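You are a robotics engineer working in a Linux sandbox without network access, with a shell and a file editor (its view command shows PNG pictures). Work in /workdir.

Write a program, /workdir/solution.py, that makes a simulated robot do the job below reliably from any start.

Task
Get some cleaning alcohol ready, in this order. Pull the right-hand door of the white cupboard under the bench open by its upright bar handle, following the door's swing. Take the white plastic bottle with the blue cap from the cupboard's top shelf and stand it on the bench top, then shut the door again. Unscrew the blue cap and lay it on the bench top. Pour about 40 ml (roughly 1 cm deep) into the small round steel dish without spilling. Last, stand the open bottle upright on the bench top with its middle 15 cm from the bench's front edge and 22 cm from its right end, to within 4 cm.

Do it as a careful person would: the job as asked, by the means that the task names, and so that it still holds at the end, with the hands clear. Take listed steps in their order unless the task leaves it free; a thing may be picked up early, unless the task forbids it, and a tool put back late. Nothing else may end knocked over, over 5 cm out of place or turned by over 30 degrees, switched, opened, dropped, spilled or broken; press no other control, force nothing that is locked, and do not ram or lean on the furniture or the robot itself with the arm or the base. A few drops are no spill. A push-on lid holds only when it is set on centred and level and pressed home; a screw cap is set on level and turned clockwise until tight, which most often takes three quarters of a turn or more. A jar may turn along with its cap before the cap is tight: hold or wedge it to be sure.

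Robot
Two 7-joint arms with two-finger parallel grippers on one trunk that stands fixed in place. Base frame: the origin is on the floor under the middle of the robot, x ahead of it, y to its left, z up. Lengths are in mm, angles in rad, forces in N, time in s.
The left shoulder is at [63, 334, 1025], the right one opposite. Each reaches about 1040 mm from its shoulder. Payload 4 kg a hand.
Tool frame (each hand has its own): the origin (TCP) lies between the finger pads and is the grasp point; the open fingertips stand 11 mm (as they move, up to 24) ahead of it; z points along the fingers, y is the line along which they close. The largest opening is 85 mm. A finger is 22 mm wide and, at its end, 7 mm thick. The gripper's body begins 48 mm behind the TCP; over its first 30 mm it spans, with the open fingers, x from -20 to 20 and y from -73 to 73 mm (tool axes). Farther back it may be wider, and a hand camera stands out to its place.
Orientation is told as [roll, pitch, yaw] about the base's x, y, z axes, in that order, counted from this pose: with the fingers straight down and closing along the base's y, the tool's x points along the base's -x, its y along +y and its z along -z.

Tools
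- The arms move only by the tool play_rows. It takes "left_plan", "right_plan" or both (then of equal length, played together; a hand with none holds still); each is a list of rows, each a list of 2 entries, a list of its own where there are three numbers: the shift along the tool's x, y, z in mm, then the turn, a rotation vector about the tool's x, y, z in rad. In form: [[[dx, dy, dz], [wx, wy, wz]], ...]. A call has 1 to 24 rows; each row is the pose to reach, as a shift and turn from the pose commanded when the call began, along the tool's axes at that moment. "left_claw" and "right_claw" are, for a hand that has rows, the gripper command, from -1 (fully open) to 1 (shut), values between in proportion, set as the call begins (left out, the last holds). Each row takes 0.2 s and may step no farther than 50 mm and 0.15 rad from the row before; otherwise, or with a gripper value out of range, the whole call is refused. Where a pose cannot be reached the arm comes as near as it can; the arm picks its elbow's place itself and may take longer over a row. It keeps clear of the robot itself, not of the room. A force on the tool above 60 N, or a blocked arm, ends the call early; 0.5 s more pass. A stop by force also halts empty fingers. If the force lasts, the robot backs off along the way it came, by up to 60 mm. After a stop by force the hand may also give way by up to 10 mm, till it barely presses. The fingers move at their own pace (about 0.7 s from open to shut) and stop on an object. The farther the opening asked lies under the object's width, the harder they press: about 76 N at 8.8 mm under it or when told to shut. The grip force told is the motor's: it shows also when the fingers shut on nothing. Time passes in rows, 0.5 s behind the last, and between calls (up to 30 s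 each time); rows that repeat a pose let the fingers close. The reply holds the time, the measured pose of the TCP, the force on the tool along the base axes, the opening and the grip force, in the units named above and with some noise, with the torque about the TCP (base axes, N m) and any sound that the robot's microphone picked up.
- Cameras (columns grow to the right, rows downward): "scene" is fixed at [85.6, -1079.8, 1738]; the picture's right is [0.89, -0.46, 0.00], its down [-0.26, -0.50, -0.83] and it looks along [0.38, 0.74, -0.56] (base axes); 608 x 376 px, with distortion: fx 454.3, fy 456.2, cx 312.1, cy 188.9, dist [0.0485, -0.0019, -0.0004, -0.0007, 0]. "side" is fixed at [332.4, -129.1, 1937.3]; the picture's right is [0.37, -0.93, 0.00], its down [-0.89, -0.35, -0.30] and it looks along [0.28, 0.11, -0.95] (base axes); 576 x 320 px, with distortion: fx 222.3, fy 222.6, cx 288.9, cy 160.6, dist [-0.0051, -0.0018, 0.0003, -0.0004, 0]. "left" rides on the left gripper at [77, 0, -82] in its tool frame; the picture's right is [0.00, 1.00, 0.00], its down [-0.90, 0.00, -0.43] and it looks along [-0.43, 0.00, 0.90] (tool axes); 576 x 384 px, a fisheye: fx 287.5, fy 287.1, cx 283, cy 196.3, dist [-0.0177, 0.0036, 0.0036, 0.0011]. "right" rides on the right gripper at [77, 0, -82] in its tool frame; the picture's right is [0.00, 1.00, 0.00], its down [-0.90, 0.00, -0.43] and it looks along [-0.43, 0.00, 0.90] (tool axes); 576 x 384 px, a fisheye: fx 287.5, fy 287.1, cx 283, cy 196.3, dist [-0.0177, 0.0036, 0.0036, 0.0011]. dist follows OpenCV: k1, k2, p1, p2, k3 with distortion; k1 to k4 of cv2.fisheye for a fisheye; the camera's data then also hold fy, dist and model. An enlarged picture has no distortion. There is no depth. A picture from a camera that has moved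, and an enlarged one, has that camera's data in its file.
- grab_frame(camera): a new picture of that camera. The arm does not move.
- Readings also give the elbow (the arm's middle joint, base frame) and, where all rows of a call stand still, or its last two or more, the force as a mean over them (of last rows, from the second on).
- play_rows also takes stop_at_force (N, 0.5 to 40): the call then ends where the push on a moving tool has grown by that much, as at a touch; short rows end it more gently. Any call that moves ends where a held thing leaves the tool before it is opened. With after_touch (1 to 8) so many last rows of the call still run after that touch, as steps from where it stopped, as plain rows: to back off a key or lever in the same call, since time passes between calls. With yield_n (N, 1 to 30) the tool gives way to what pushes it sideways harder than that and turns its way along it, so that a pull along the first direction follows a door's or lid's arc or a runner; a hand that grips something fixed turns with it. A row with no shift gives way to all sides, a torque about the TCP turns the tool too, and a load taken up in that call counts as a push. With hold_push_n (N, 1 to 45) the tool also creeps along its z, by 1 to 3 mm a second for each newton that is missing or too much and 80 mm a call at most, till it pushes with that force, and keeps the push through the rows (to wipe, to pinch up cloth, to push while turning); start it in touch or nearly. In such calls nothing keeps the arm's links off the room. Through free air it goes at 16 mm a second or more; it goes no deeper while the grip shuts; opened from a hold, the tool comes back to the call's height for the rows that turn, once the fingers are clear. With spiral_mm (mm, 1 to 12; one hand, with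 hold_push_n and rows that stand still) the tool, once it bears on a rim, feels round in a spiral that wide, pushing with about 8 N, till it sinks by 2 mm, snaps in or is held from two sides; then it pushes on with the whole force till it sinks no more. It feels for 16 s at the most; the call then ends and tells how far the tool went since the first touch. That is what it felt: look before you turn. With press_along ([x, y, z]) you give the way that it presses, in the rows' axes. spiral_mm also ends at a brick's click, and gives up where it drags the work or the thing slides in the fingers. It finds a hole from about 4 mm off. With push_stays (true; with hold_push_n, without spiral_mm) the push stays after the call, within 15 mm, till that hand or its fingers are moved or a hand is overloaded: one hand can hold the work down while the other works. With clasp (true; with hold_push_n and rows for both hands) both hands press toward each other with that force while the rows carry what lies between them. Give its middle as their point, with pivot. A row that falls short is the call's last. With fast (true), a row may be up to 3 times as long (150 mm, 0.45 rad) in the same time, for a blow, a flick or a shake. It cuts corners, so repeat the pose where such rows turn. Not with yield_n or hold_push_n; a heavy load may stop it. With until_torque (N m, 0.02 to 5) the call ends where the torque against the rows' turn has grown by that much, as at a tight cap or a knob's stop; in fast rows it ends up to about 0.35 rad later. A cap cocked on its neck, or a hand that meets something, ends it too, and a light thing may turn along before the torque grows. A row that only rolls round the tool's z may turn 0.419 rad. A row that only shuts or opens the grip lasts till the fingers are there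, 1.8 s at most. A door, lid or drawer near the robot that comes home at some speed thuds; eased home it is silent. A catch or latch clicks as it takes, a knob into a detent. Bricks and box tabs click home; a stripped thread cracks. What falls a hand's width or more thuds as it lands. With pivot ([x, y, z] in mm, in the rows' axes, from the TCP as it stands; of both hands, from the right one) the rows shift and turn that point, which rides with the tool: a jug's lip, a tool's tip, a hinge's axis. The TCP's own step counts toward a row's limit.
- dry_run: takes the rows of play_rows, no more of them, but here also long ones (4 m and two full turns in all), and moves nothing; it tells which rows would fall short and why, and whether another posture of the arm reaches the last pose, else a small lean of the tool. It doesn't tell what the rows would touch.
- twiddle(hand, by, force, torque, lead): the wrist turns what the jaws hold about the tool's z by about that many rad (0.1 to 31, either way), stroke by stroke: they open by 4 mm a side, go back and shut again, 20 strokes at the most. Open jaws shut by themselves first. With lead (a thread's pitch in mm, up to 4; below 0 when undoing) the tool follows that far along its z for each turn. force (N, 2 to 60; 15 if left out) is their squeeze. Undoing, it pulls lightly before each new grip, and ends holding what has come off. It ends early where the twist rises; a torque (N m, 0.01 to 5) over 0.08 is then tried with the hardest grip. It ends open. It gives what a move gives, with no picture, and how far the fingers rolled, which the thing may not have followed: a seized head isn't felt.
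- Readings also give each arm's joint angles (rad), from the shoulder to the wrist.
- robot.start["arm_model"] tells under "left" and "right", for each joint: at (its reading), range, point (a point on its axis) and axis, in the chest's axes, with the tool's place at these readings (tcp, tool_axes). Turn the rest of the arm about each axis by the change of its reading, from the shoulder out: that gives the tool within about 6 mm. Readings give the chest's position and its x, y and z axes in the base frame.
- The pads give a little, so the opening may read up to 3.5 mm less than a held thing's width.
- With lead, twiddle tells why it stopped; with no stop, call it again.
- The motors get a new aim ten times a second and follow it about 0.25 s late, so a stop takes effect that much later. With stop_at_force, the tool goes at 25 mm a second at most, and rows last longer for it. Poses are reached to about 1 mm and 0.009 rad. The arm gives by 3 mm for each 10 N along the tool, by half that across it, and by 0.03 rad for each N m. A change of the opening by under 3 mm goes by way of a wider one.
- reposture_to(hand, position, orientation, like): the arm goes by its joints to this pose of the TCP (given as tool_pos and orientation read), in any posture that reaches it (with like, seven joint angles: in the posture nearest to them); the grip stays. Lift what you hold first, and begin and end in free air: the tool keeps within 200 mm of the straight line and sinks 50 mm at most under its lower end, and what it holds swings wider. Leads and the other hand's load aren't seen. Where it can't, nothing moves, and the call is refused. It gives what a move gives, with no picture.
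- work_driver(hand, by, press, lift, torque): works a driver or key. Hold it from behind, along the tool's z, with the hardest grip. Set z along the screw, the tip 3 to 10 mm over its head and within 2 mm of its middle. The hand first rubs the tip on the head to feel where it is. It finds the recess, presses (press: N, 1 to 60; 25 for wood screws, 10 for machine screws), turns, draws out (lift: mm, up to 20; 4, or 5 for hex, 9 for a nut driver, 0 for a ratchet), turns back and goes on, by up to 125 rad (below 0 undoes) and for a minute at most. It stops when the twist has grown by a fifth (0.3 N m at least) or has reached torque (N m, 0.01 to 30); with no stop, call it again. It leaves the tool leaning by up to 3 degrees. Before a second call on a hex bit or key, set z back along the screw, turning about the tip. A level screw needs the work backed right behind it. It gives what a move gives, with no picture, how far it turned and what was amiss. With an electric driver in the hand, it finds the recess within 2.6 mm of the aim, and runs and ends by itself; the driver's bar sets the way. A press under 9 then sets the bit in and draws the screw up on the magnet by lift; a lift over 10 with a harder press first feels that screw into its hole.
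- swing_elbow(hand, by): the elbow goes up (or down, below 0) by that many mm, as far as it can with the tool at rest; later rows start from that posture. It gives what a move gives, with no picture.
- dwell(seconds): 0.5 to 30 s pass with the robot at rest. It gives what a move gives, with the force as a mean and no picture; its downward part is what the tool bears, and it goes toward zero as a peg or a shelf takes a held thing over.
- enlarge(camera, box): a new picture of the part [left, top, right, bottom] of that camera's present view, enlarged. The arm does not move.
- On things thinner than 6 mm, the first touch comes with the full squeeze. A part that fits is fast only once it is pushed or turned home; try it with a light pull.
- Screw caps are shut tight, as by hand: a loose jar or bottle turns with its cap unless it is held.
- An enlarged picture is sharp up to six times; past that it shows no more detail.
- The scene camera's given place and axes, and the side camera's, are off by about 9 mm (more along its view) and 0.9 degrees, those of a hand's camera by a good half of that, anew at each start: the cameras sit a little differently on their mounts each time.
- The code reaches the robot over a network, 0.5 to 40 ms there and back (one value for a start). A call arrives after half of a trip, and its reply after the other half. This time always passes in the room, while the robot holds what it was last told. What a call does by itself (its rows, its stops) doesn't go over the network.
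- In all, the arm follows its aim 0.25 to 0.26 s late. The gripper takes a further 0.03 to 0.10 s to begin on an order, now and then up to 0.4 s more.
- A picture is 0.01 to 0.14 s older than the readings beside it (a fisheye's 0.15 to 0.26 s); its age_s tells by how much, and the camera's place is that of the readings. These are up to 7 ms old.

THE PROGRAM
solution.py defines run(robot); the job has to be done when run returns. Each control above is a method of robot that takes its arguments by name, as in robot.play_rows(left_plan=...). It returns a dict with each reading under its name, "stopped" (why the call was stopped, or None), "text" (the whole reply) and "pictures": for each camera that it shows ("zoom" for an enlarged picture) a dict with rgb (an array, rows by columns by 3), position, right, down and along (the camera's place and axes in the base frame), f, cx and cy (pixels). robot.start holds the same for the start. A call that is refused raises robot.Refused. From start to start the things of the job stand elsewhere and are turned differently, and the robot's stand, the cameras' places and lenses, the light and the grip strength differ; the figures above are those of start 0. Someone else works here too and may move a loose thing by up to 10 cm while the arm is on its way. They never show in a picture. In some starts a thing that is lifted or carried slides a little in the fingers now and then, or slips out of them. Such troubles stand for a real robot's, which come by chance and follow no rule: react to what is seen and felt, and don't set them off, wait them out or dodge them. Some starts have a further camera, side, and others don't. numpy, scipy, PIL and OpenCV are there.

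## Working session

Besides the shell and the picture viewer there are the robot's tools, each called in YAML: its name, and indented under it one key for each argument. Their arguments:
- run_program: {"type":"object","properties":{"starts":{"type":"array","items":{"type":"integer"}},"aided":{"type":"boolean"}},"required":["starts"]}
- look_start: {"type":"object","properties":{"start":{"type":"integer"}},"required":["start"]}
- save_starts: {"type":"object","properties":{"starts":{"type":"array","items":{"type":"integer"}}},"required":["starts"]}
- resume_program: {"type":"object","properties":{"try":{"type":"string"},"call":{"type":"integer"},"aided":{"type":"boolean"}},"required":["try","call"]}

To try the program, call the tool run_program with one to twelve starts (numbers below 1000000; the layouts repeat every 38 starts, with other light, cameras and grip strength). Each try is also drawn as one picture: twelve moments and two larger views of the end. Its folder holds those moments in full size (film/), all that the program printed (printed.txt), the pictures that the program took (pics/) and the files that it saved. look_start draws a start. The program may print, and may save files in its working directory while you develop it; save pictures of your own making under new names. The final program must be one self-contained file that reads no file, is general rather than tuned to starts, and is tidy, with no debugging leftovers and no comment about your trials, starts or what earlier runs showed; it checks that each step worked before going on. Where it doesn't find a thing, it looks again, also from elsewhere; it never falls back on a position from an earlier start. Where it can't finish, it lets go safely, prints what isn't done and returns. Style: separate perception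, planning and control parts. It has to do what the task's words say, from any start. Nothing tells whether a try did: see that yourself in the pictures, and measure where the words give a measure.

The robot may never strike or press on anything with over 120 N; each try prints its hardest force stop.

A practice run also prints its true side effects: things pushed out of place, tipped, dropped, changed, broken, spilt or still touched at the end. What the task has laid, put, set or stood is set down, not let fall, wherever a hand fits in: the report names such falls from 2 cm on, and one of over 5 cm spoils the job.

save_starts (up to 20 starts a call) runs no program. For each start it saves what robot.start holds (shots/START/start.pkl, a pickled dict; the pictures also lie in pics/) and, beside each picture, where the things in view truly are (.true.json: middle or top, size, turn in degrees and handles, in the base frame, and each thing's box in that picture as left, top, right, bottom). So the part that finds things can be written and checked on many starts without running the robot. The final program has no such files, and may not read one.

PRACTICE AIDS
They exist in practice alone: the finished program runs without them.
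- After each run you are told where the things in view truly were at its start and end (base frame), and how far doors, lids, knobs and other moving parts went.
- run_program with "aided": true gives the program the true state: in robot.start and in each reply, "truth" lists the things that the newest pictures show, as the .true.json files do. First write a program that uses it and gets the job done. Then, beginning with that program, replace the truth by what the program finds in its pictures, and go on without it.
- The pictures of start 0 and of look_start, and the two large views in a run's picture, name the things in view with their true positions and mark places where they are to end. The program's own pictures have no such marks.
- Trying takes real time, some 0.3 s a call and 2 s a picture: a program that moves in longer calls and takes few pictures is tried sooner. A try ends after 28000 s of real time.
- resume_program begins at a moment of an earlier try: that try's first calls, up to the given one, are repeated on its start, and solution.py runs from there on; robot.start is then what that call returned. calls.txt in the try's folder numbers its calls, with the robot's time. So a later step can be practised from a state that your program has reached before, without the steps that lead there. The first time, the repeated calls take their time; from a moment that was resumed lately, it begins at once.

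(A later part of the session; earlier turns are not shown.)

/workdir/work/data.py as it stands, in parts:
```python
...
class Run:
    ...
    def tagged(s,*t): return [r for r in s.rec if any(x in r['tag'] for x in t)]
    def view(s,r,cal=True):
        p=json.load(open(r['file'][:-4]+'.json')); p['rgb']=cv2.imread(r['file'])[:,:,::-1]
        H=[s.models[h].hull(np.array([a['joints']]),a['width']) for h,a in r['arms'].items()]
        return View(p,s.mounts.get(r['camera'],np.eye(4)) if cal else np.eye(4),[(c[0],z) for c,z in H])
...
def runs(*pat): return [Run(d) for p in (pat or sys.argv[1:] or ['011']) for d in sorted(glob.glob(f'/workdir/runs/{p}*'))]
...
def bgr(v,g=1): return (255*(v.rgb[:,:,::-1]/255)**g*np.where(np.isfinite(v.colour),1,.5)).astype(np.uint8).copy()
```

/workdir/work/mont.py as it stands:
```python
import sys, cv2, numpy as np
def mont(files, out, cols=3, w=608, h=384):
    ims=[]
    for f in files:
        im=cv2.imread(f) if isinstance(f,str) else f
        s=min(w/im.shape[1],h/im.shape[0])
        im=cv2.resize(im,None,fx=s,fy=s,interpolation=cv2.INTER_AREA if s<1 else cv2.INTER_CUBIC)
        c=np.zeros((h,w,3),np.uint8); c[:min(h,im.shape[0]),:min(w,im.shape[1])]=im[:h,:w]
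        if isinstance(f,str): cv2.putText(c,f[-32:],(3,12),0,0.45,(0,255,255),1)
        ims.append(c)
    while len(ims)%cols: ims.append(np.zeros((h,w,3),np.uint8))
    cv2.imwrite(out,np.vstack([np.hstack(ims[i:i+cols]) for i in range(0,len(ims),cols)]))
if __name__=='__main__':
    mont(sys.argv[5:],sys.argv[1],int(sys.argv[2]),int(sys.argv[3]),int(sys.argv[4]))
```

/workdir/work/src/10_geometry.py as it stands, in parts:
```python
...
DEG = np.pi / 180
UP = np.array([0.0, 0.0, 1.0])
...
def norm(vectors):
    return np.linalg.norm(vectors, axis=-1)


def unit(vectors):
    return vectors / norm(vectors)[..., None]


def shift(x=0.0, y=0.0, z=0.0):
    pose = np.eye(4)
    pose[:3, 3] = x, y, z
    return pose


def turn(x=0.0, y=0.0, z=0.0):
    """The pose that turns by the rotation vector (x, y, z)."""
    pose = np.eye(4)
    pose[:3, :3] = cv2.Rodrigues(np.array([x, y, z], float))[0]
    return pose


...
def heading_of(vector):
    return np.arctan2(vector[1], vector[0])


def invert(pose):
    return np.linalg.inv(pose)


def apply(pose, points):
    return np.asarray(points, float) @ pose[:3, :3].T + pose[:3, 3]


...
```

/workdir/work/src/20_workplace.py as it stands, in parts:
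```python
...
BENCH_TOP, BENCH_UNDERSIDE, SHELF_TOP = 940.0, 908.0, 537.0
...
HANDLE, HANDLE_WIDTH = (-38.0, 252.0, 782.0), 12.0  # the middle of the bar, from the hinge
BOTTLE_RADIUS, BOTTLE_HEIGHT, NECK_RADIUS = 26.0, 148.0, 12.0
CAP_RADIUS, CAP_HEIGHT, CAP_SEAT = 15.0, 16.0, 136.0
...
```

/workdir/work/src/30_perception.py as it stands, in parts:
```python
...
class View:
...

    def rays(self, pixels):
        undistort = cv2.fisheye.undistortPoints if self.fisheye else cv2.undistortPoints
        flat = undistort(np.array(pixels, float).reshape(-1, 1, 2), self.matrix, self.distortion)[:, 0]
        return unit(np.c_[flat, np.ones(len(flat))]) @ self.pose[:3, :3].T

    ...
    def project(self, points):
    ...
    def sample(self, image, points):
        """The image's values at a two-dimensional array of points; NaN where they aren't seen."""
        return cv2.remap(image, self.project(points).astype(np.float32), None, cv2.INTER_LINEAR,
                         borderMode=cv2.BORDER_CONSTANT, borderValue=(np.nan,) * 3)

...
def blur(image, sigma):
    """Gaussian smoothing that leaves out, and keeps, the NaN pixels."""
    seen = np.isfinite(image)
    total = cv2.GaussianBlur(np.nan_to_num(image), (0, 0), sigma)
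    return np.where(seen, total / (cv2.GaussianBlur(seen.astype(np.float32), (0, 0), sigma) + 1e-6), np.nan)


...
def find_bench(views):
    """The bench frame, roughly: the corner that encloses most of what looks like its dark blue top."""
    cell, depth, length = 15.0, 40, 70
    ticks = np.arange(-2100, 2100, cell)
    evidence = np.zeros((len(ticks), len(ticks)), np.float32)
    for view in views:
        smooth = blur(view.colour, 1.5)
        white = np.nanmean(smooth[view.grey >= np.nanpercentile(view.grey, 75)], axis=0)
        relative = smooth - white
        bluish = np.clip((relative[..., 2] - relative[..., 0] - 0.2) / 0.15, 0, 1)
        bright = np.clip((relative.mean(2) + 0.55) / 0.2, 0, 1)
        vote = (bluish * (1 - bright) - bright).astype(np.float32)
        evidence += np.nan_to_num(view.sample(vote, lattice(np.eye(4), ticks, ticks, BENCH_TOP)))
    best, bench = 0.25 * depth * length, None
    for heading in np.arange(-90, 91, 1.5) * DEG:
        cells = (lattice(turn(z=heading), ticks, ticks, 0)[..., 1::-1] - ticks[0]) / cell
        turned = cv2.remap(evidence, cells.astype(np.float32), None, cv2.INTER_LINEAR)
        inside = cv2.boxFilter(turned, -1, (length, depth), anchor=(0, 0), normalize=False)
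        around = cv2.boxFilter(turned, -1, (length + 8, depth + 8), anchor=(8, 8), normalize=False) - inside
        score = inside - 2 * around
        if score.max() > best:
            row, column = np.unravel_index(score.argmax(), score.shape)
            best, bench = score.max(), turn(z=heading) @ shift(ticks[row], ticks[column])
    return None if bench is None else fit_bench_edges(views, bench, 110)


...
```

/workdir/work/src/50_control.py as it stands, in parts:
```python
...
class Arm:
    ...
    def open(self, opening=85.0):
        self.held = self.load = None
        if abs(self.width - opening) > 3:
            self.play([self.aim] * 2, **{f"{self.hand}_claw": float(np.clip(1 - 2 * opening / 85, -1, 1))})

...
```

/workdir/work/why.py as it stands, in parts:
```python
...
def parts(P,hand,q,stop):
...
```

View /workdir/work/m.png

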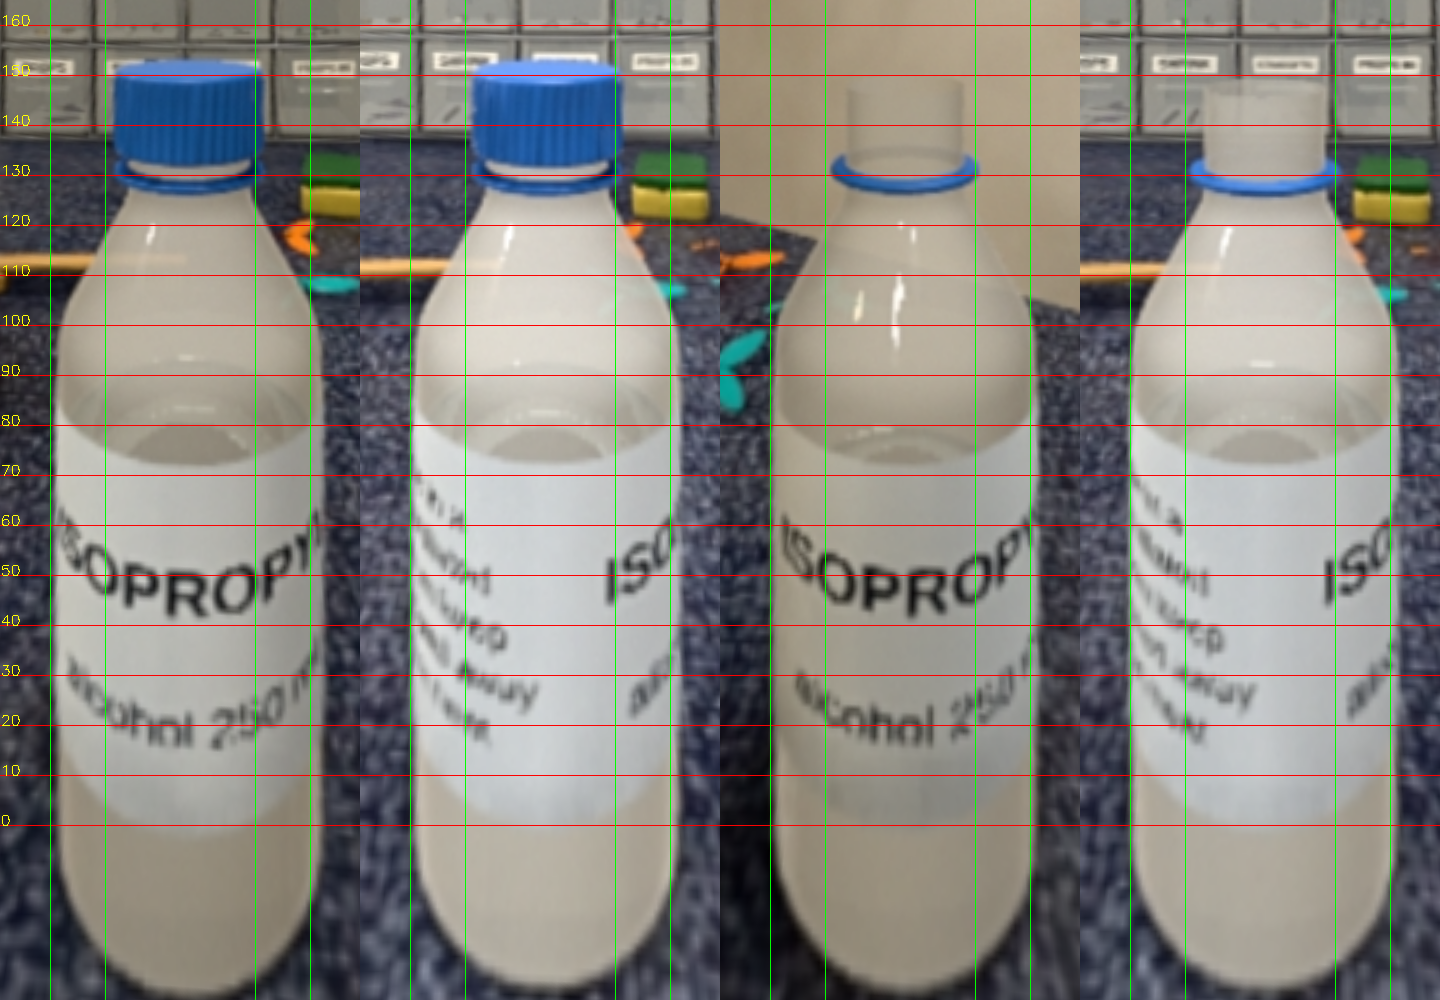

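View /workdir/work/m2.png

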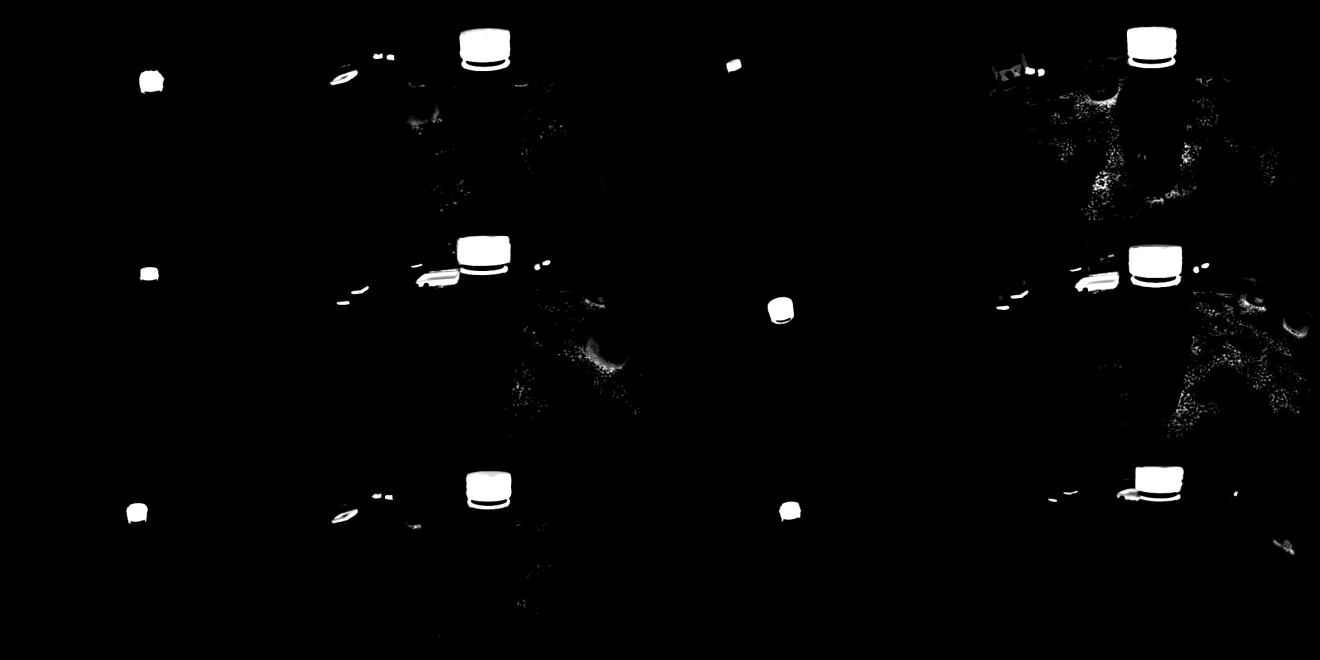

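```bash
cd /workdir && cat > work/src/35_bottle.py <<'EOF'
def blueness(view):
    """From 0 to 1, how much each pixel has the cap's strong blue."""
    red, green, blue = np.moveaxis(view.balanced(0.7), 2, 0)
    return np.nan_to_num(np.clip(np.minimum(2 * (blue - red) - 1, 4 * (blue - green) - 0.9), 0, 1))


class BottleFit:
    """Judges poses of the bottle by how well its outline and its colours show in one view.

    Its marks are rows of radius, height, bearing (0 faces the camera, 1 is on the outline) and the wall's slope.
    """

    def __init__(self, view, capped):
        self.view, self.colour, self.blue = view, blur(view.colour, 0.8), blueness(view)
        self.near_blue = cv2.dilate(self.blue, np.ones((5, 5)))
        rims = [(24.5, 1.5), (26, 30.6), (26, 90.7), (13.9, 129.9), (12.5, 132.4)]  # foot, label and neck ring
        walls = [(BOTTLE_RADIUS, height, 0) for height in range(10, 96, 17)]
        walls += [(22.6, 107, -0.5), (17.5, 117, -0.5), (14.6, 131.2, 0)]
        blue = [(13.6, 131.4)]
        if capped:
            rims += [(14.7, 135.7), (14.4, 151.2)]
            walls += [(14.8, height, 0) for height in range(138, 151, 3)]
            blue = [(CAP_RADIUS, 141), (CAP_RADIUS, 147)]
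        else:
            walls += [(11.8, height, 0) for height in (138, 144)] + walls[-1:]

        def arcs(circles, bearings):
            return np.array([(*circle, bearing, 0) for circle, bearing in product(circles, bearings)])

        self.rims = arcs(rims, np.linspace(-0.6, 0.6, 6))
        self.walls = np.array([(radius, height, side, slope) for (radius, height, slope), side in product(walls, (-1, 1))])
        self.blue_marks = arcs(blue, np.linspace(-0.6, 0.6, 5))
        self.white_marks = arcs([(16, 120), (21, 110)], (-0.4, 0, 0.4))

    def locate(self, feet, marks):
        """The marks on each of the poses: their points, and the directions round and up the bottle there."""
        radius, height, bearing, slope = marks.T
        x, y, z = np.einsum("nij,ni->jn", feet[:, :3, :3], self.view.position - feet[:, :3, 3])[..., None]
        angle = np.arctan2(y, x) + bearing * np.arccos(np.clip((radius + slope * (z - height)) / np.hypot(x, y), -0.5, 1))
        axis = feet[:, None, :3, 2]
        outward = np.dstack([np.cos(angle), np.sin(angle)]) @ feet[:, :3, :2].swapaxes(1, 2)
        points = feet[:, None, :3, 3] + radius[:, None] * outward + height[:, None] * axis
        return points, np.cross(axis, outward), axis + slope[:, None] * outward

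    def likeness(self, feet, tolerance):
        contrasts = []
        for marks, way in ((self.rims, 0), (self.walls, 1)):
            points, *directions = self.locate(feet, marks)
            rays = points - self.view.position
            across = unit(np.cross(directions[way], rays)) * (tolerance + norm(rays)[..., None] / 300)
            contrasts.append(norm(self.view.sample(self.colour, points + across) - self.view.sample(self.colour, points - across)))
        contrast = np.nan_to_num(np.hstack(contrasts), nan=0.3)
        blue, not_white = (np.nan_to_num(self.view.sample(image, self.locate(feet, marks)[0]), nan=0.5).mean(1)
                           for image, marks in ((self.near_blue, self.blue_marks), (self.blue, self.white_marks)))
        return (contrast / (contrast + 0.6)).mean(1) * np.minimum(1.3 * blue, 1) * (1 - not_white)

    def search(self, feet_of, ranges, cost_of=lambda values: 0):
        """The best pose and its score, first on the grid of these ranges, then ever closer round the best ones."""
        values, spacing = np.array(list(product(*ranges))), np.array([ticks[1] - ticks[0] for ticks in ranges])
        random = np.random.default_rng(0)
        for scale in 0.75 ** np.arange(12):
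            scores = np.hstack([self.likeness(feet_of(part), 2 * scale) - cost_of(part)
                                for part in np.array_split(values, 1 + len(values) // 5000)])
            best = values[np.argsort(-scores)[:25]]
            values = np.vstack([best, best.repeat(16, 0) + random.normal(0, 0.5 * scale * spacing, (400, len(ranges)))])
        return feet_of(best[:1])[0], scores.max()


def find_standing_bottle(view, bench, level, capped):
    """The place of the bottle where it stands upright on the shelf or the bench top; or None."""
    def feet_of(values):
        feet = np.tile(shift(z=level), (len(values), 1, 1))
        feet[:, :2, 3] = values
        return bench @ feet

    ranges = np.arange(10, 420, 4.0), np.arange(10, 1000 if level > BENCH_UNDERSIDE else 450, 4.0)
    foot, score = BottleFit(view, capped).search(feet_of, ranges)
    DBG.append(score)
    return foot[:3, 3] if score > 0.0 else None


def find_held_bottle(view, tool, load, capped):
    """The pose of the bottle's foot, which may have slid and turned between the pads since `load`; or None."""
    def feet_of(values):
        slips = np.tile(np.eye(4), (len(values), 1, 1))
        slips[:, :3, :3] = Rotation.from_rotvec(values[:, 3:] * (0, DEG, 0)).as_matrix()
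        slips[:, :3, 3] = values[:, :3]
        return tool @ slips @ load

    def cost_of(values):
        return 0.004 * np.log1p(np.sum((values / (4, 2, 2, 1)) ** 2, 1))

    ranges = np.arange(-60, 40, 3.0), np.arange(-3, 4, 3.0), np.arange(-24, 25, 4.0), np.arange(-24, 25, 4.0)
    foot, score = BottleFit(view, capped).search(feet_of, ranges, cost_of)
    DBG.append(score)
    return foot if score > 0.0 else None


EOF
python3 - <<'EOF'
f='/workdir/work/src/30_perception.py'; s=open(f).read()
s=s.replace('''        smooth = blur(view.colour, 1.5)
        white = np.nanmean(smooth[view.grey >= np.nanpercentile(view.grey, 75)], axis=0)
        relative = smooth - white
''','''        relative = view.balanced(1.5)
''')
s=s.replace('''    def rays(self, pixels):''','''    def balanced(self, sigma):
        """The smoothed colours, counted from that of the picture's bright parts."""
        smooth = blur(self.colour, sigma)
        return smooth - np.nanmean(smooth[self.grey >= np.nanpercentile(self.grey, 75)], axis=0)

    def rays(self, pixels):''')
open(f,'w').write(s)
EOF
cat > /tmp/t6.py <<'EOF'
exec(open('/workdir/work/data.py').read())
DBG=[]
for R in runs():
    s=R.name[-2:]
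    for k,r in enumerate(R.tagged('see_bottle')):
        v=R.view(r); c=np.array(r['truth']['alcohol bottle']['centre']); lv=537. if c[2]<900 else 940.; foot=np.r_[c[:2],lv]; F=shift(*foot)@turn(z=heading_of(v.position-foot)); t=time.time()
        f=find_standing_bottle(v,R.B,lv,r['capped']); e=apply(invert(F),f)
        s+=f" {'S' if lv<900 else 'B' if r['capped'] else 'o'}{e[0]:.1f},{e[1]:.1f}/{DBG[-1]:.2f}"
    print(s,round(time.time()-t,1))
EOF
python3 /tmp/t6.py
```

```text
39 S-1.3,1.7/0.42 S-0.7,1.5/0.44 S-0.1,1.3/0.46 B0.3,1.0/0.47 B0.1,1.6/0.52 B0.3,1.8/0.50 o-0.8,0.9/0.44 0.4
40 S-0.7,0.5/0.58 S0.4,1.0/0.57 S0.3,1.2/0.54 B0.5,0.8/0.54 B0.2,0.1/0.53 B0.5,0.2/0.54 0.6
41 S-1.8,0.3/0.52 S-0.9,0.2/0.55 S-0.5,0.1/0.56 B-0.2,0.3/0.52 B0.2,-0.2/0.54 B-0.0,-0.3/0.55 o-0.5,0.2/0.49 0.5
42 S-2.5,0.3/0.50 S-1.3,0.2/0.51 S-1.4,0.3/0.50 B-1.3,0.7/0.52 B-1.3,-0.2/0.55 B-1.2,-0.1/0.52 0.6
44 S-1.9,1.4/0.49 S-1.1,1.5/0.52 S-0.4,1.3/0.53 B0.1,1.9/0.51 B0.6,1.3/0.49 B0.9,1.2/0.48 o1.4,0.8/0.47 o0.9,0.8/0.45 o0.7,0.9/0.44 o1.6,1.5/0.46 0.5
45 S-0.4,0.4/0.45 S0.0,0.4/0.48 S-0.1,0.4/0.48 B0.8,-0.4/0.46 B1.0,-0.4/0.46 B0.9,0.4/0.46 o-66.6,34.2/0.22 0.5
46 S-0.3,1.5/0.53 S-0.1,1.9/0.57 S-0.2,1.9/0.54 B0.2,1.1/0.47 B0.8,1.1/0.51 B0.5,1.2/0.51 o-0.2,2.2/0.42 0.5
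48 S-1.3,0.4/0.52 S-0.3,1.0/0.55 S0.6,0.9/0.51 B0.2,0.5/0.48 B0.8,1.1/0.52 B0.8,1.2/0.51 o-0.5,-0.3/0.45 0.5
62 S-0.4,-0.6/0.56 S0.8,-0.4/0.57 S0.5,-0.4/0.52 B0.2,-0.6/0.51 B1.3,-0.2/0.54 B1.3,-0.2/0.54 o1.9,1.0/0.44 0.5
64 S0.1,0.2/0.49 S0.3,0.5/0.49 S0.7,0.3/0.48 B1.0,1.1/0.48 B0.5,0.9/0.53 B0.7,0.8/0.50 B-0.2,1.2/0.52 B0.6,0.8/0.53 B0.6,1.0/0.51 o0.0,0.7/0.46 0.5
65 S-1.1,1.2/0.50 S0.0,1.4/0.54 S-0.0,1.3/0.52 B1.1,1.3/0.49 B0.2,1.4/0.48 B1.0,1.4/0.48 o-0.0,0.6/0.41 0.5
75 S-1.3,0.5/0.52 S-0.3,0.4/0.54 S-0.3,0.5/0.54 B-0.4,0.5/0.51 B0.0,0.5/0.50 B-0.3,0.6/0.51 o0.8,0.4/0.46 0.5
```

```bash
cd /workdir && cat >> work/data.py <<'EOF'
def drawfit(v,foot,capped,im=None,col=(0,0,255)):
    im=bgr(v,.8) if im is None else im; B=BottleFit(v,capped)
    for m in (B.rims,B.walls):
        for p in v.project(B.locate(foot[None],m)[0][0]): cv2.circle(im,tuple(p.round().astype(int)),1,col,-1)
    return im
EOF
cat > /tmp/t6.py <<'EOF'
exec(open('/workdir/work/data.py').read())
DBG=[]
R=runs('011_start45')[0]; r=R.tagged('see_bottle')[-1]; v=R.view(r); c=np.array(r['truth']['alcohol bottle']['centre']); print(r['truth']['alcohol bottle'])
B=BottleFit(v,False); F=shift(*c-74*UP); print([B.likeness(F[None],t)*100 for t in (2,1,.1)])
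ims=[drawfit(v,F,False),cv2.cvtColor((B.blue*255).astype(np.uint8),cv2.COLOR_GRAY2BGR)]
mont(ims,'/workdir/work/m.png',2,576,384)
EOF
python3 /tmp/t6.py
```

```text
{'name': 'alcohol bottle', 'centre': [799.0, -152.0, 1014.0], 'size': [52.0, 52.0, 148.0], 'yaw': -13.0, 'tilt': 0, 'foot_top_z': [940.0, 1088.0]}
[array([23.], dtype=float32), array([22.9], dtype=float32), array([17.5], dtype=float32)]
```

View /workdir/work/m.png

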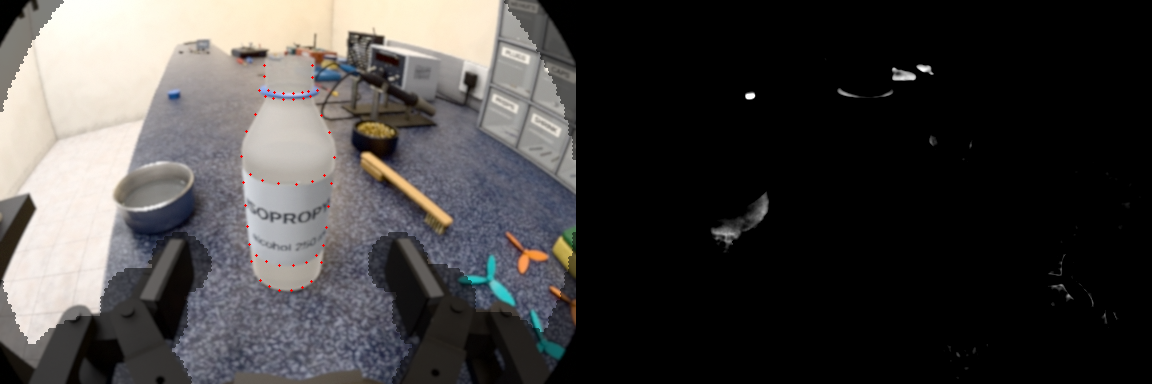

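```bash
cd /workdir && python3 - <<'EOF'
f='/workdir/work/src/35_bottle.py'; s=open(f).read()
s=s.replace('''    """From 0 to 1, how much each pixel has the cap's strong blue."""''','''    """For each pixel: about 0 for white, 0.4 for the bench top and 1 for the cap."""''')
s=s.replace('''np.nan_to_num(np.clip(np.minimum(2 * (blue - red) - 1, 4 * (blue - green) - 0.9), 0, 1))''','''np.clip(np.minimum(blue - red, 2 * (blue - green)), 0, 1)''')
s=s.replace('''cv2.dilate(self.blue, np.ones((5, 5)))''','''cv2.dilate(np.nan_to_num(3 * self.blue - 1.5 if capped else 3 * self.blue), np.ones((5, 5)))''')
s=s.replace('''arcs([(16, 120), (21, 110)], (-0.4, 0, 0.4))''','''arcs([(16, 120), (21, 110), (26, 85), (26, 50), (26, 15)], (-0.45, 0.45))''')
s=s.replace('''        blue, not_white = (np.nan_to_num(self.view.sample(image, self.locate(feet, marks)[0]), nan=0.5).mean(1)
                           for image, marks in ((self.near_blue, self.blue_marks), (self.blue, self.white_marks)))
        return (contrast / (contrast + 0.6)).mean(1) * np.minimum(1.3 * blue, 1) * (1 - not_white)''',
'''        blue, white = (np.nan_to_num(self.view.sample(image, self.locate(feet, marks)[0]), nan=0.8).clip(0, 1).mean(1)
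                       for image, marks in ((self.near_blue, self.blue_marks), (1.6 - 4 * self.blue, self.white_marks)))
        return (contrast / (contrast + 0.6)).mean(1) * blue * np.minimum(1.2 * white, 1)''')
open(f,'w').write(s)
EOF
cat > /tmp/t6.py <<'EOF'
exec(open('/workdir/work/data.py').read())
DBG=[]; E=[]; N=[]
for R in runs():
    for k,r in enumerate(R.tagged('see_bottle')):
        v=R.view(r); c=np.array(r['truth']['alcohol bottle']['centre']); lv=537. if c[2]<900 else 940.; foot=np.r_[c[:2],lv]; F=shift(*foot)@turn(z=heading_of(v.position-foot)); t=time.time()
        f=find_standing_bottle(v,R.B,lv,r['capped']); e=apply(invert(F),f); E.append((0 if lv<900 else 1 if r['capped'] else 2,*e[:2],DBG[-1]*100))
    for r in R.tagged('survey')[-8::3]+R.tagged('lay_cap'):
        v=R.view(r); find_standing_bottle(v,R.B,940.,True); find_standing_bottle(v,R.B,940.,False); N.append(DBG[-2:])
E=np.array(E)
for k in range(3): print(np.percentile(E[E[:,0]==k,1:],[0,10,50,90,100],axis=0).T)
print((np.array(N).reshape(-1,4,2).transpose(2,1,0)*100).round())
EOF
cat > /tmp/t7.py <<'EOF'
exec(open('/workdir/work/data.py').read())
DBG=[]
for R in runs():
    s=R.name[-2:]; E=[]
    for k,r in enumerate(R.tagged('watch_load')):
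        v=R.view(r); d=r['truth']['alcohol bottle']; c=np.array(d['centre']); a=r['arms'][r['camera']]; T=np.array(a['pose']); t=time.time()
        f=find_held_bottle(v,T,np.array(a['load']),r['capped']); e=(apply(f,(0,0,74))-c)@T[:3,:3]
        ax=unit(r['truth']['lid']['centre']-c) if r['capped'] else (T@np.array(a['load']))[:3,2]
        E.append((r['capped'],*e,np.cross(ax,f[:3,2])@T[:3,1]/DEG,DBG[-1]*100))
    E=np.array(E)
    for k in (1,0):
        if (E[:,0]==k).any(): print(s,k,E[E[:,0]==k,1:].min(0),E[E[:,0]==k,1:].max(0),round(time.time()-t,1))
EOF
python3 /tmp/t6.py > /tmp/a.txt 2>&1 & python3 /tmp/t7.py; wait; cat /tmp/a.txt
```

```text
39 1 [-0.2  0.1 -0.5 -0.6 44.7] [ 0.6  1.7  0.7  0.  52.1] 0.4
39 0 [-57.2   0.2 -13.6  -1.   41.9] [ 1.7  4.3  0.3 17.6 48.1] 0.4
40 1 [-0.8  0.7 -2.1 -0.6 49.5] [ 0.   1.3 -0.5 -0.1 59.3] 0.3
40 0 [ -1.7  -0.  -14.9 -10.2  38.1] [ 3.4  0.9  6.2  7.2 46.4] 0.3
41 1 [-0.5 -0.4 -0.4 -0.5 49.8] [ 0.2  0.6  0.7  0.3 58.2] 0.4
41 0 [-0.3 -0.3 -1.  -0.2 43.2] [ 1.   0.9  0.3  0.5 49.1] 0.4
42 1 [ -5.2   0.  -26.2 -22.8  35.6] [ 0.9  1.1  0.6 -0.  54.2] 0.5
44 1 [-0.8  0.7 -1.2 -0.9 44.1] [ 0.3  2.2  0.2 -0.1 51.7] 0.4
44 0 [-0.4  0.2 -1.9 -0.1 41.1] [ 0.4  1.7 -0.7  0.7 45.4] 0.4
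45 1 [-1.5 -0.3 -3.1 -3.2 42.9] [ 0.2  1.1  0.3 -0.  53.1] 0.4
45 0 [-0.8  0.3 -1.1 -0.3 35.2] [ 0.8  1.2  0.4  0.5 42.8] 0.4
46 1 [-0.5  2.  -0.9 -1.3 41.4] [ 0.7  2.6  0.8 -0.2 56.4] 0.4
46 0 [-0.6  1.5 -0.4  0.2 42.8] [ 0.6  1.8  0.4  0.4 48.3] 0.4
48 1 [-0.8  0.  -4.7 -4.5 37.5] [ 0.2  1.2  0.1  0.  54.9] 0.4
48 0 [ -5.8  -1.3  -9.8 -21.1  32.2] [ 0.3  1.8  0.3  0.5 46.4] 0.4
62 1 [-1.5 -0.3 -1.8 -1.1 49.9] [ 0.1  0.4 -0.1 -0.  56.8] 0.4
62 0 [-0.7 -0.1 -2.6 -0.1 41.2] [ 0.6  0.9 -1.6  0.2 46.2] 0.4
64 1 [-0.8  0.1 -1.5 -0.9 46.6] [ 0.1  1.9  0.5  0.5 53.9] 0.4
64 0 [-40.6  -0.8 -15.8  -6.2  38. ] [-0.3  3.8  0.5 17.4 55.8] 0.4
65 1 [ 0.   1.3 -1.5 -0.6 45.3] [ 1.   1.8 -0.   0.  51.6] 0.4
65 0 [-0.9  0.8 -5.1 -3.1 41.7] [ 0.7  2.2 -0.6  0.2 47.7] 0.4
75 1 [-0.4  0.2 -0.6 -0.5 41.6] [ 0.6  1.2  1.1  0.5 53.6] 0.4
75 0 [-0.8  0.4 -1.3 -0.1 43.7] [ 0.3  1.7 -0.3  0.3 46.6] 0.4
[[-2.5 -1.4 -0.3  0.4  0.7]
 [-0.6  0.2  0.5  1.5  1.9]
 [42.1 46.6 51.9 56.6 58.1]]
[[-1.3 -0.3  0.5  1.   1.3]
 [-0.6 -0.3  0.8  1.4  1.8]
 [45.5 46.8 51.2 54.3 54.6]]
[[-0.7 -0.5  0.6  1.5  1.8]
 [-0.2  0.3  0.8  1.4  2. ]
 [34.4 41.5 44.7 47.  49. ]]
Traceback (most recent call last):
  File "/tmp/t6.py", line 11, in <module>
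    print((np.array(N).reshape(-1,4,2).transpose(2,1,0)*100).round())
           ~~~~~~~~~~~~~~~~~~~^^^^^^^^
ValueError: cannot reshape array of size 94 into shape (4,2)
```

```bash
cd /workdir && cat > /tmp/t7.py <<'EOF'
exec(open('/workdir/work/data.py').read())
from multiprocessing import Pool
DBG=[]
def one(R):
    s=R.name[-2:]; E=[]; ims=[]; rng=np.random.default_rng(1)
    for k,r in enumerate(R.tagged('watch_load')):
        v=R.view(r); d=r['truth']['alcohol bottle']; c=np.array(d['centre']); a=r['arms'][r['camera']]; T=np.array(a['pose']); t=time.time(); L=np.array(a['load'])
        ax=unit(r['truth']['lid']['centre']-c) if r['capped'] else (T@L)[:3,2]
        if os.environ.get('PERT') and norm(apply(T@L,(0,0,74))-c)<3: L=shift(rng.uniform(-10,40),0,rng.uniform(-12,12))@turn(y=rng.uniform(-12,12)*DEG)@L
        f=find_held_bottle(v,T,L,r['capped']); e=(apply(f,(0,0,74))-c)@T[:3,:3]
        E.append((r['capped'],*e,np.cross(ax,f[:3,2])@T[:3,1]/DEG,DBG[-1]*100))
        if norm(e)>3.5: ims.append(drawfit(v,f,r['capped'])[:,120:456]); print(s,k,np.array(E[-1]))
    return E,ims
res=Pool(2).map(one,runs()); E=np.vstack([r[0] for r in res]); ims=sum((r[1] for r in res),[])
for k in (1,0): print(np.percentile(E[E[:,0]==k,1:],[0,5,50,95,100],axis=0).T)
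if ims: mont(ims[:10],'/workdir/work/m.png',5,336,384)
EOF
python3 /tmp/t7.py
```

```text
42 2 [ 1.  -5.2  1.1 -7.8 -7.1 35.6]
42 5 [  1.   -2.5   0.7 -26.  -22.6  36.9]
42 6 [  1.   -2.4   0.6 -26.2 -22.8  37.1]
45 4 [ 1.  -1.5  1.  -3.1 -3.2 42.9]
64 10 [  0.  -36.5   2.1  -1.3  17.2  52.5]
64 11 [  0.  -35.8  -0.3  -2.8  17.   45.7]
64 12 [  0.  -31.4  -0.8  -5.1  17.   46.1]
64 14 [  0.  -15.5   1.1 -13.2  17.   46.3]
64 15 [ 0.  -1.9  0.1 -8.8 -5.8 41.3]
64 16 [ 0.  -1.9  0.6 -8.2 -5.9 40.1]
64 17 [  0.  -15.9   2.7 -13.8  17.4  46.9]
64 18 [ 0.  -2.1  0.5 -8.1 -5.8 40.2]
64 19 [  0.  -16.1   3.1 -14.   17.4  47.7]
64 20 [  0.  -12.9   3.8 -15.8  17.4  46.3]
64 21 [ 0.  -2.4  0.7 -7.6 -6.2 40.9]
64 22 [  0.  -40.6   0.1   0.5  16.4  38. ]
64 23 [  0.  -37.4   0.7  -0.8  16.9  55.8]
39 7 [  0.  -57.2   4.3 -13.6  17.6  48.1]
40 9 [ 0.   3.4  0.3  6.2  7.2 40.3]
40 10 [  0.   -1.4   0.6 -12.9  -9.3  39.1]
40 11 [  0.   -1.4   0.9 -14.9 -10.2  38.1]
40 12 [ 0.  -0.7  0.7 -7.8 -5.7 39.9]
40 13 [  0.   -1.4   0.3 -12.3  -9.3  38.7]
40 14 [ 0.  -1.   0.6 -7.6 -5.7 40.3]
40 15 [ 0.  -1.   0.1 -7.8 -5.6 40. ]
40 16 [  0.   -1.7  -0.  -10.3  -7.5  38.4]
40 17 [ 0.  -0.9  0.1 -7.3 -5.7 40.6]
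40 18 [ 0.  -1.3  0.4 -7.6 -5.7 39.9]
40 19 [ 0.  -0.7  0.3 -7.9 -5.7 41. ]
40 20 [ 0.  -0.5 -0.  -8.2 -5.6 40.9]
48 6 [ 1.  -0.8  0.9 -4.7 -4.5 37.5]
48 7 [  0.   -5.8  -1.3  -9.8 -21.1  32.2]
65 9 [ 0.  -0.9  1.4 -5.1 -3.1 43.6]
[[ -5.2  -1.3  -0.2   0.6   1. ]
 [ -0.4  -0.2   0.9   2.1   2.6]
 [-26.2  -2.8  -0.4   0.6   1.1]
 [-22.8  -2.6  -0.4   0.    0.5]
 [ 35.6  41.4  50.1  56.7  59.3]]
[[-57.2 -15.6  -0.2   1.    3.4]
 [ -1.3  -0.    0.8   1.8   4.3]
 [-15.8 -11.1  -1.    0.2   6.2]
 [-21.1  -5.8   0.1  16.9  17.6]
 [ 32.2  39.3  44.2  47.4  55.8]]
```

View /workdir/work/m.png

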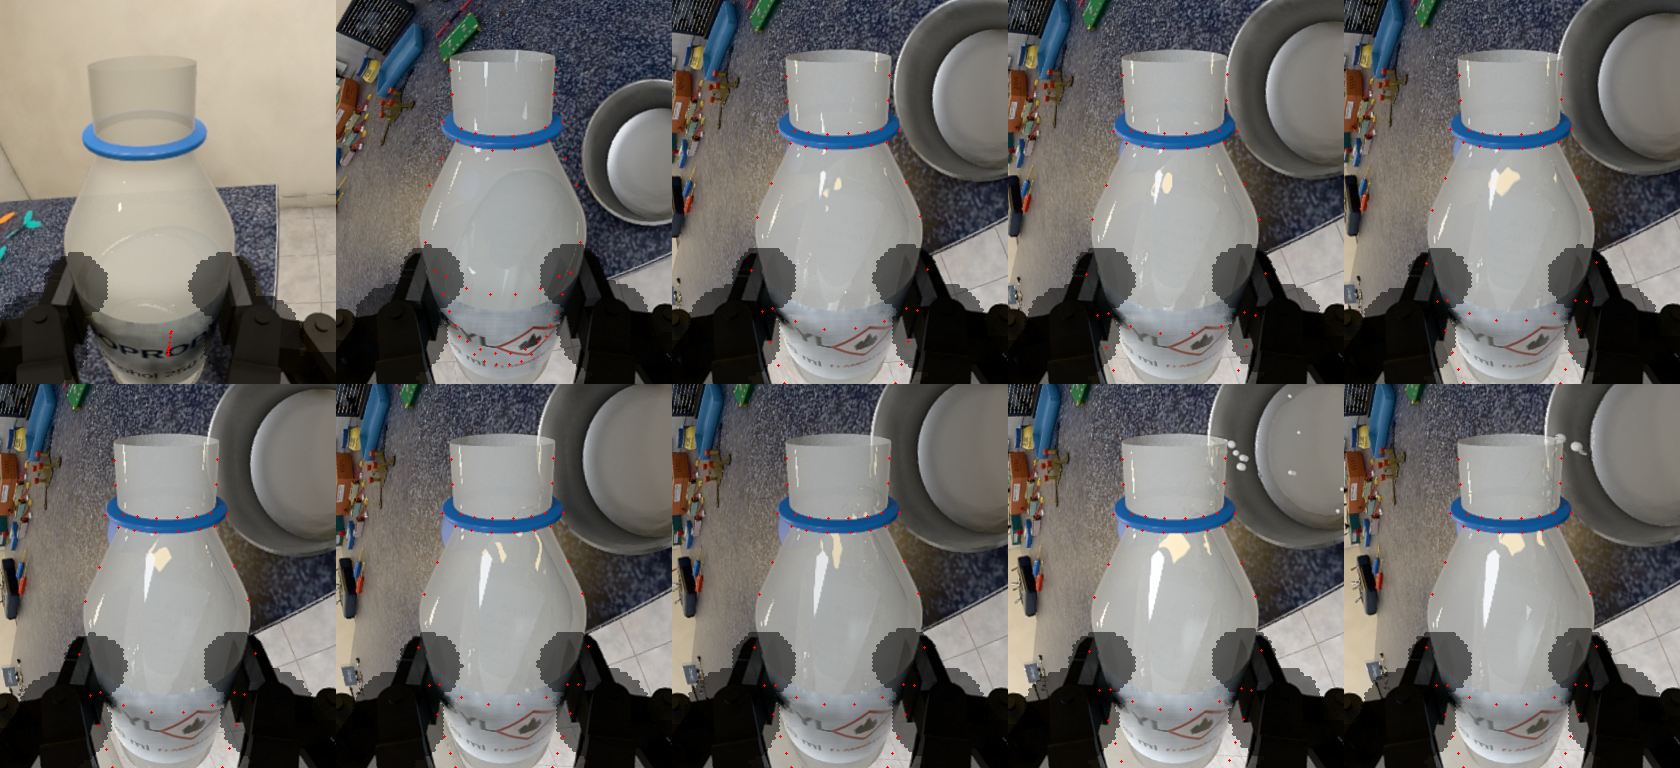

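```bash
cd /workdir && cat > work/src/35_bottle.py <<'EOF'
def blueness(view):
    """For each pixel: about 0 for white, 0.4 for the bench top and 1 for the cap."""
    red, green, blue = np.moveaxis(view.balanced(0.7), 2, 0)
    return np.clip(np.minimum(blue - red, 2 * (blue - green)), 0, 1)


class BottleFit:
    """Judges poses of the bottle by how well its edges and its colours show in one view.

    Its marks are rows of radius, height, bearing (0 faces the camera, 1 is on the outline) and the wall's slope.
    """

    def __init__(self, view, capped):
        blue = blueness(view)
        self.view, self.colour, self.white = view, blur(view.colour, 0.8), 1.6 - 4 * blue
        self.blue = cv2.dilate(np.nan_to_num(3 * blue - 1.5 if capped else 3 * blue), np.ones((5, 5)))
        rims = [(24.5, 1.5), (26, 30.6), (26, 90.7), (13.9, 129.9), (12.5, 132.4)]  # of foot, label and neck ring
        walls = [(BOTTLE_RADIUS, height, 0) for height in range(10, 96, 17)]
        walls += [(22.6, 107, -0.5), (17.5, 117, -0.5), (14.6, RING_HEIGHT, 0)]
        if capped:
            rims += [(14.7, 135.7), (14.4, 151.2)]
            walls += [(14.8, height, 0) for height in range(138, 151, 3)]
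            blue_bands = [(CAP_RADIUS, 140), (CAP_RADIUS, 146)]
        else:
            rims += [(11.8, BOTTLE_HEIGHT)]
            walls += [(11.8, 138, 0), (11.8, 144, 0), walls[-1]]
            blue_bands = [(13.6, RING_HEIGHT)]

        def arcs(circles, bearings):
            return np.array([(*circle, bearing, 0) for circle, bearing in product(circles, bearings)])

        self.rims = arcs(rims, np.linspace(-0.65, 0.65, 8))
        self.walls = np.array([(radius, height, side, slope) for radius, height, slope in walls for side in (-1, 1)])
        self.blue_marks = arcs(blue_bands, np.linspace(-0.6, 0.6, 5))
        self.white_marks = arcs([(16, 120), (21, 110), (26, 85), (26, 50), (26, 15)], (-0.45, 0.45))

    def locate(self, feet, marks):
        """The marks on each of the poses: their points, and the directions round and up the bottle there."""
        radius, height, bearing, slope = marks.T
        x, y, z = np.einsum("nij,ni->jn", feet[:, :3, :3], self.view.position - feet[:, :3, 3])[..., None]
        outline = np.arccos(np.clip((radius + slope * (z - height)) / np.hypot(x, y), -0.5, 0.5))
        angle, axis = np.arctan2(y, x) + bearing * outline, feet[:, None, :3, 2]
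        outward = np.dstack([np.cos(angle), np.sin(angle)]) @ feet[:, :3, :2].swapaxes(1, 2)
        points = feet[:, None, :3, 3] + radius[:, None] * outward + height[:, None] * axis
        return points, np.cross(axis, outward), axis + slope[:, None] * outward

    def colour_steps(self, points, along, tolerance):
        rays = points - self.view.position
        across = unit(np.cross(along, rays)) * (tolerance + norm(rays)[..., None] / 300)
        return self.view.sample(self.colour, points + across) - self.view.sample(self.colour, points - across)

    def likeness(self, feet, tolerance):
        points, around, _ = self.locate(feet, self.rims)
        rims = norm(np.nan_to_num(self.colour_steps(points, around, tolerance)).reshape(len(feet), -1, 8, 3).mean(2))
        points, _, upward = self.locate(feet, self.walls)
        walls = np.nan_to_num(norm(self.colour_steps(points, upward, tolerance)), nan=0.4)
        blue = np.nan_to_num(self.view.sample(self.blue, self.locate(feet, self.blue_marks)[0]))
        white = np.nan_to_num(self.view.sample(self.white, self.locate(feet, self.white_marks)[0]), nan=0.8)
        edges = ((rims / (rims + 0.4)).mean(1) + (walls / (walls + 0.6)).mean(1)) / 2
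        return edges * blue.clip(0, 1).mean(1) * np.minimum(1.25 * white.clip(0, 1).mean(1), 1)

    def search(self, feet_of, ranges, cost_of=lambda values: 0, chains=40):
        """The best pose and its score: first on the grid of these ranges, then ever closer round the best ones."""
        def scores_of(values, scale):
            return np.hstack([self.likeness(feet_of(part), 1.8 * scale) - cost_of(part)
                              for part in np.array_split(values, 1 + len(values) // 5000)])

        grid, spacing = np.array(list(product(*ranges))), np.array([ticks[1] - ticks[0] for ticks in ranges])
        best, random = grid[np.argsort(-scores_of(grid, 1))[:chains]], np.random.default_rng(0)
        for scale in 0.85 ** np.arange(18):
            trials = best + random.normal(0, 0.5 * scale * spacing, (14, *best.shape))
            trials[0] = best
            scores = scores_of(np.vstack(trials), scale ** 1.5).reshape(-1, chains)
            best = trials[scores.argmax(0), np.arange(chains)]
        return feet_of(best)[scores.max(0).argmax()], scores.max()


def find_standing_bottle(view, bench, level, capped):
    """The place of the bottle where it stands upright on the shelf or the bench top; or None."""
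    def feet_of(values):
        feet = np.tile(shift(z=level), (len(values), 1, 1))
        feet[:, :2, 3] = values
        return bench @ feet

    ranges = np.arange(10, 420, 4.0), np.arange(10, 1000 if level > BENCH_UNDERSIDE else 450, 4.0)
    foot, score = BottleFit(view, capped).search(feet_of, ranges)
    DBG.append(score)
    return foot[:3, 3] if score > 0.0 else None


def find_held_bottle(view, tool, load, capped):
    """The bottle's foot in the tool frame; it may have slid and turned between the pads since `load`. Or None."""
    ring = apply(load, RING_HEIGHT * UP)
    gripped = apply(load, invert(load)[2, 3] * UP)

    def slips_of(values):
        slips = np.tile(np.eye(4), (len(values), 1, 1))
        slips[:, :3, :3] = Rotation.from_rotvec(values[:, 3:] * (0, DEG, 0)).as_matrix()
        slips[:, :3, 3] = ring + values[:, :3]
        return slips @ shift(*-ring)

    def cost_of(values):
        off_axis = norm((invert(slips_of(values) @ load) @ (*gripped, 1))[:, :2])
        return 0.02 * np.log1p((off_axis / 6) ** 2)

    ranges = np.arange(-60, 40, 3.0), np.arange(-3, 4, 3.0), np.arange(-32, 41, 4.0), np.arange(-24, 25, 6.0)
    foot, score = BottleFit(view, capped).search(lambda values: tool @ slips_of(values) @ load, ranges, cost_of)
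    DBG.append(score)
    return foot if score > 0.0 else None


EOF
sed -i 's/^print((np.array(N).*/print((np.sort(np.array(N),0)[::-1][:16].T*100).round())/' /tmp/t6.py
time python3 /tmp/t7.py; PERT=1 python3 /tmp/t7.py | tail -30
```

```text
multiprocessing.pool.RemoteTraceback: 
"""
Traceback (most recent call last):
  File "/tmp/t7.py", line 10, in one
    f=find_held_bottle(v,T,L,r['capped']); e=(apply(f,(0,0,74))-c)@T[:3,:3]
  File "/workdir/work/src/35_bottle.py", line 93, in find_held_bottle
    ring = apply(load, RING_HEIGHT * UP)
                       ^^^^^^^^^^^
NameError: name 'RING_HEIGHT' is not defined. Did you mean: 'DISH_HEIGHT'?
"""

The above exception was the direct cause of the following exception:

Traceback (most recent call last):
  File "/tmp/t7.py", line 14, in <module>
    res=Pool(2).map(one,runs()); E=np.vstack([r[0] for r in res]); ims=sum((r[1] for r in res),[])
NameError: name 'RING_HEIGHT' is not defined

real	0m0.494s
user	0m0.465s
sys	0m0.099s
multiprocessing.pool.RemoteTraceback: 
"""
Traceback (most recent call last):
  File "/tmp/t7.py", line 10, in one
    f=find_held_bottle(v,T,L,r['capped']); e=(apply(f,(0,0,74))-c)@T[:3,:3]
  File "/workdir/work/src/35_bottle.py", line 93, in find_held_bottle
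    ring = apply(load, RING_HEIGHT * UP)
                       ^^^^^^^^^^^
NameError: name 'RING_HEIGHT' is not defined. Did you mean: 'DISH_HEIGHT'?
"""

The above exception was the direct cause of the following exception:

Traceback (most recent call last):
  File "/tmp/t7.py", line 14, in <module>
    res=Pool(2).map(one,runs()); E=np.vstack([r[0] for r in res]); ims=sum((r[1] for r in res),[])
NameError: name 'RING_HEIGHT' is not defined
```

```bash
cd /workdir && sed -i 's/^BOTTLE_RADIUS, BOTTLE_HEIGHT, NECK_RADIUS = 26.0, 148.0, 12.0/BOTTLE_RADIUS, BOTTLE_HEIGHT, NECK_RADIUS, RING_HEIGHT = 26.0, 148.0, 12.0, 131.2/' work/src/20_workplace.py
time python3 /tmp/t7.py 2>&1 | tail -30; PERT=1 python3 /tmp/t7.py 2>&1| tail -24
```

```text
[[-3.6 -0.9 -0.2  0.8  1.3]
 [-0.8 -0.2  0.9  2.2  2.7]
 [-3.3 -1.6 -0.5  1.7  3.9]
 [-4.6 -1.2 -0.4  0.2  2.1]
 [33.7 43.1 50.8 57.5 59.2]]
[[-24.4  -1.   -0.    1.8   4. ]
 [ -0.6  -0.    0.7   1.7   4.5]
 [-12.7  -2.5  -0.9   0.6   5.9]
 [ -1.6  -0.7   0.    2.7  25.9]
 [ 30.7  35.3  40.3  44.1  46.5]]
42 2 [ 1.  -3.6  0.4  3.1 -0.5 33.7]
42 5 [ 1.   0.6  0.8  4.2  1.  36.6]
44 16 [ 0.   3.   0.2  7.   8.2 34. ]
44 18 [ 0.   3.8 -0.8 -6.1  4.5 35.7]
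44 19 [ 0.   3.8  0.1  7.   8.9 33.9]
62 20 [  0.  -33.6  -2.   -1.9  17.1  38.9]
64 18 [ 0.  -1.8  0.4 -9.  -5.7 38.6]
64 19 [  0.  -10.5   5.4  15.7  -9.5  35.2]
64 20 [ 0.  -2.2  0.6 -8.5 -6.  39.7]
[[-3.6 -1.  -0.2  0.8  1.3]
 [-0.4 -0.2  0.9  2.1  2.7]
 [-3.1 -1.7 -0.5  3.3  4.3]
 [-4.8 -1.1 -0.4  1.6  2.8]
 [33.7 41.7 48.8 54.8 56.9]]
[[-33.6  -1.3   0.1   3.9   9.4]
 [ -2.   -0.1   0.7   1.7   5.4]
 [ -9.   -2.8  -0.7   7.6  15.7]
 [ -9.5  -0.7   0.1   9.4  25.9]
 [ 29.   34.1  39.   43.1  46.4]]
real	1m13.414s
user	2m10.127s
sys	0m12.333s
```

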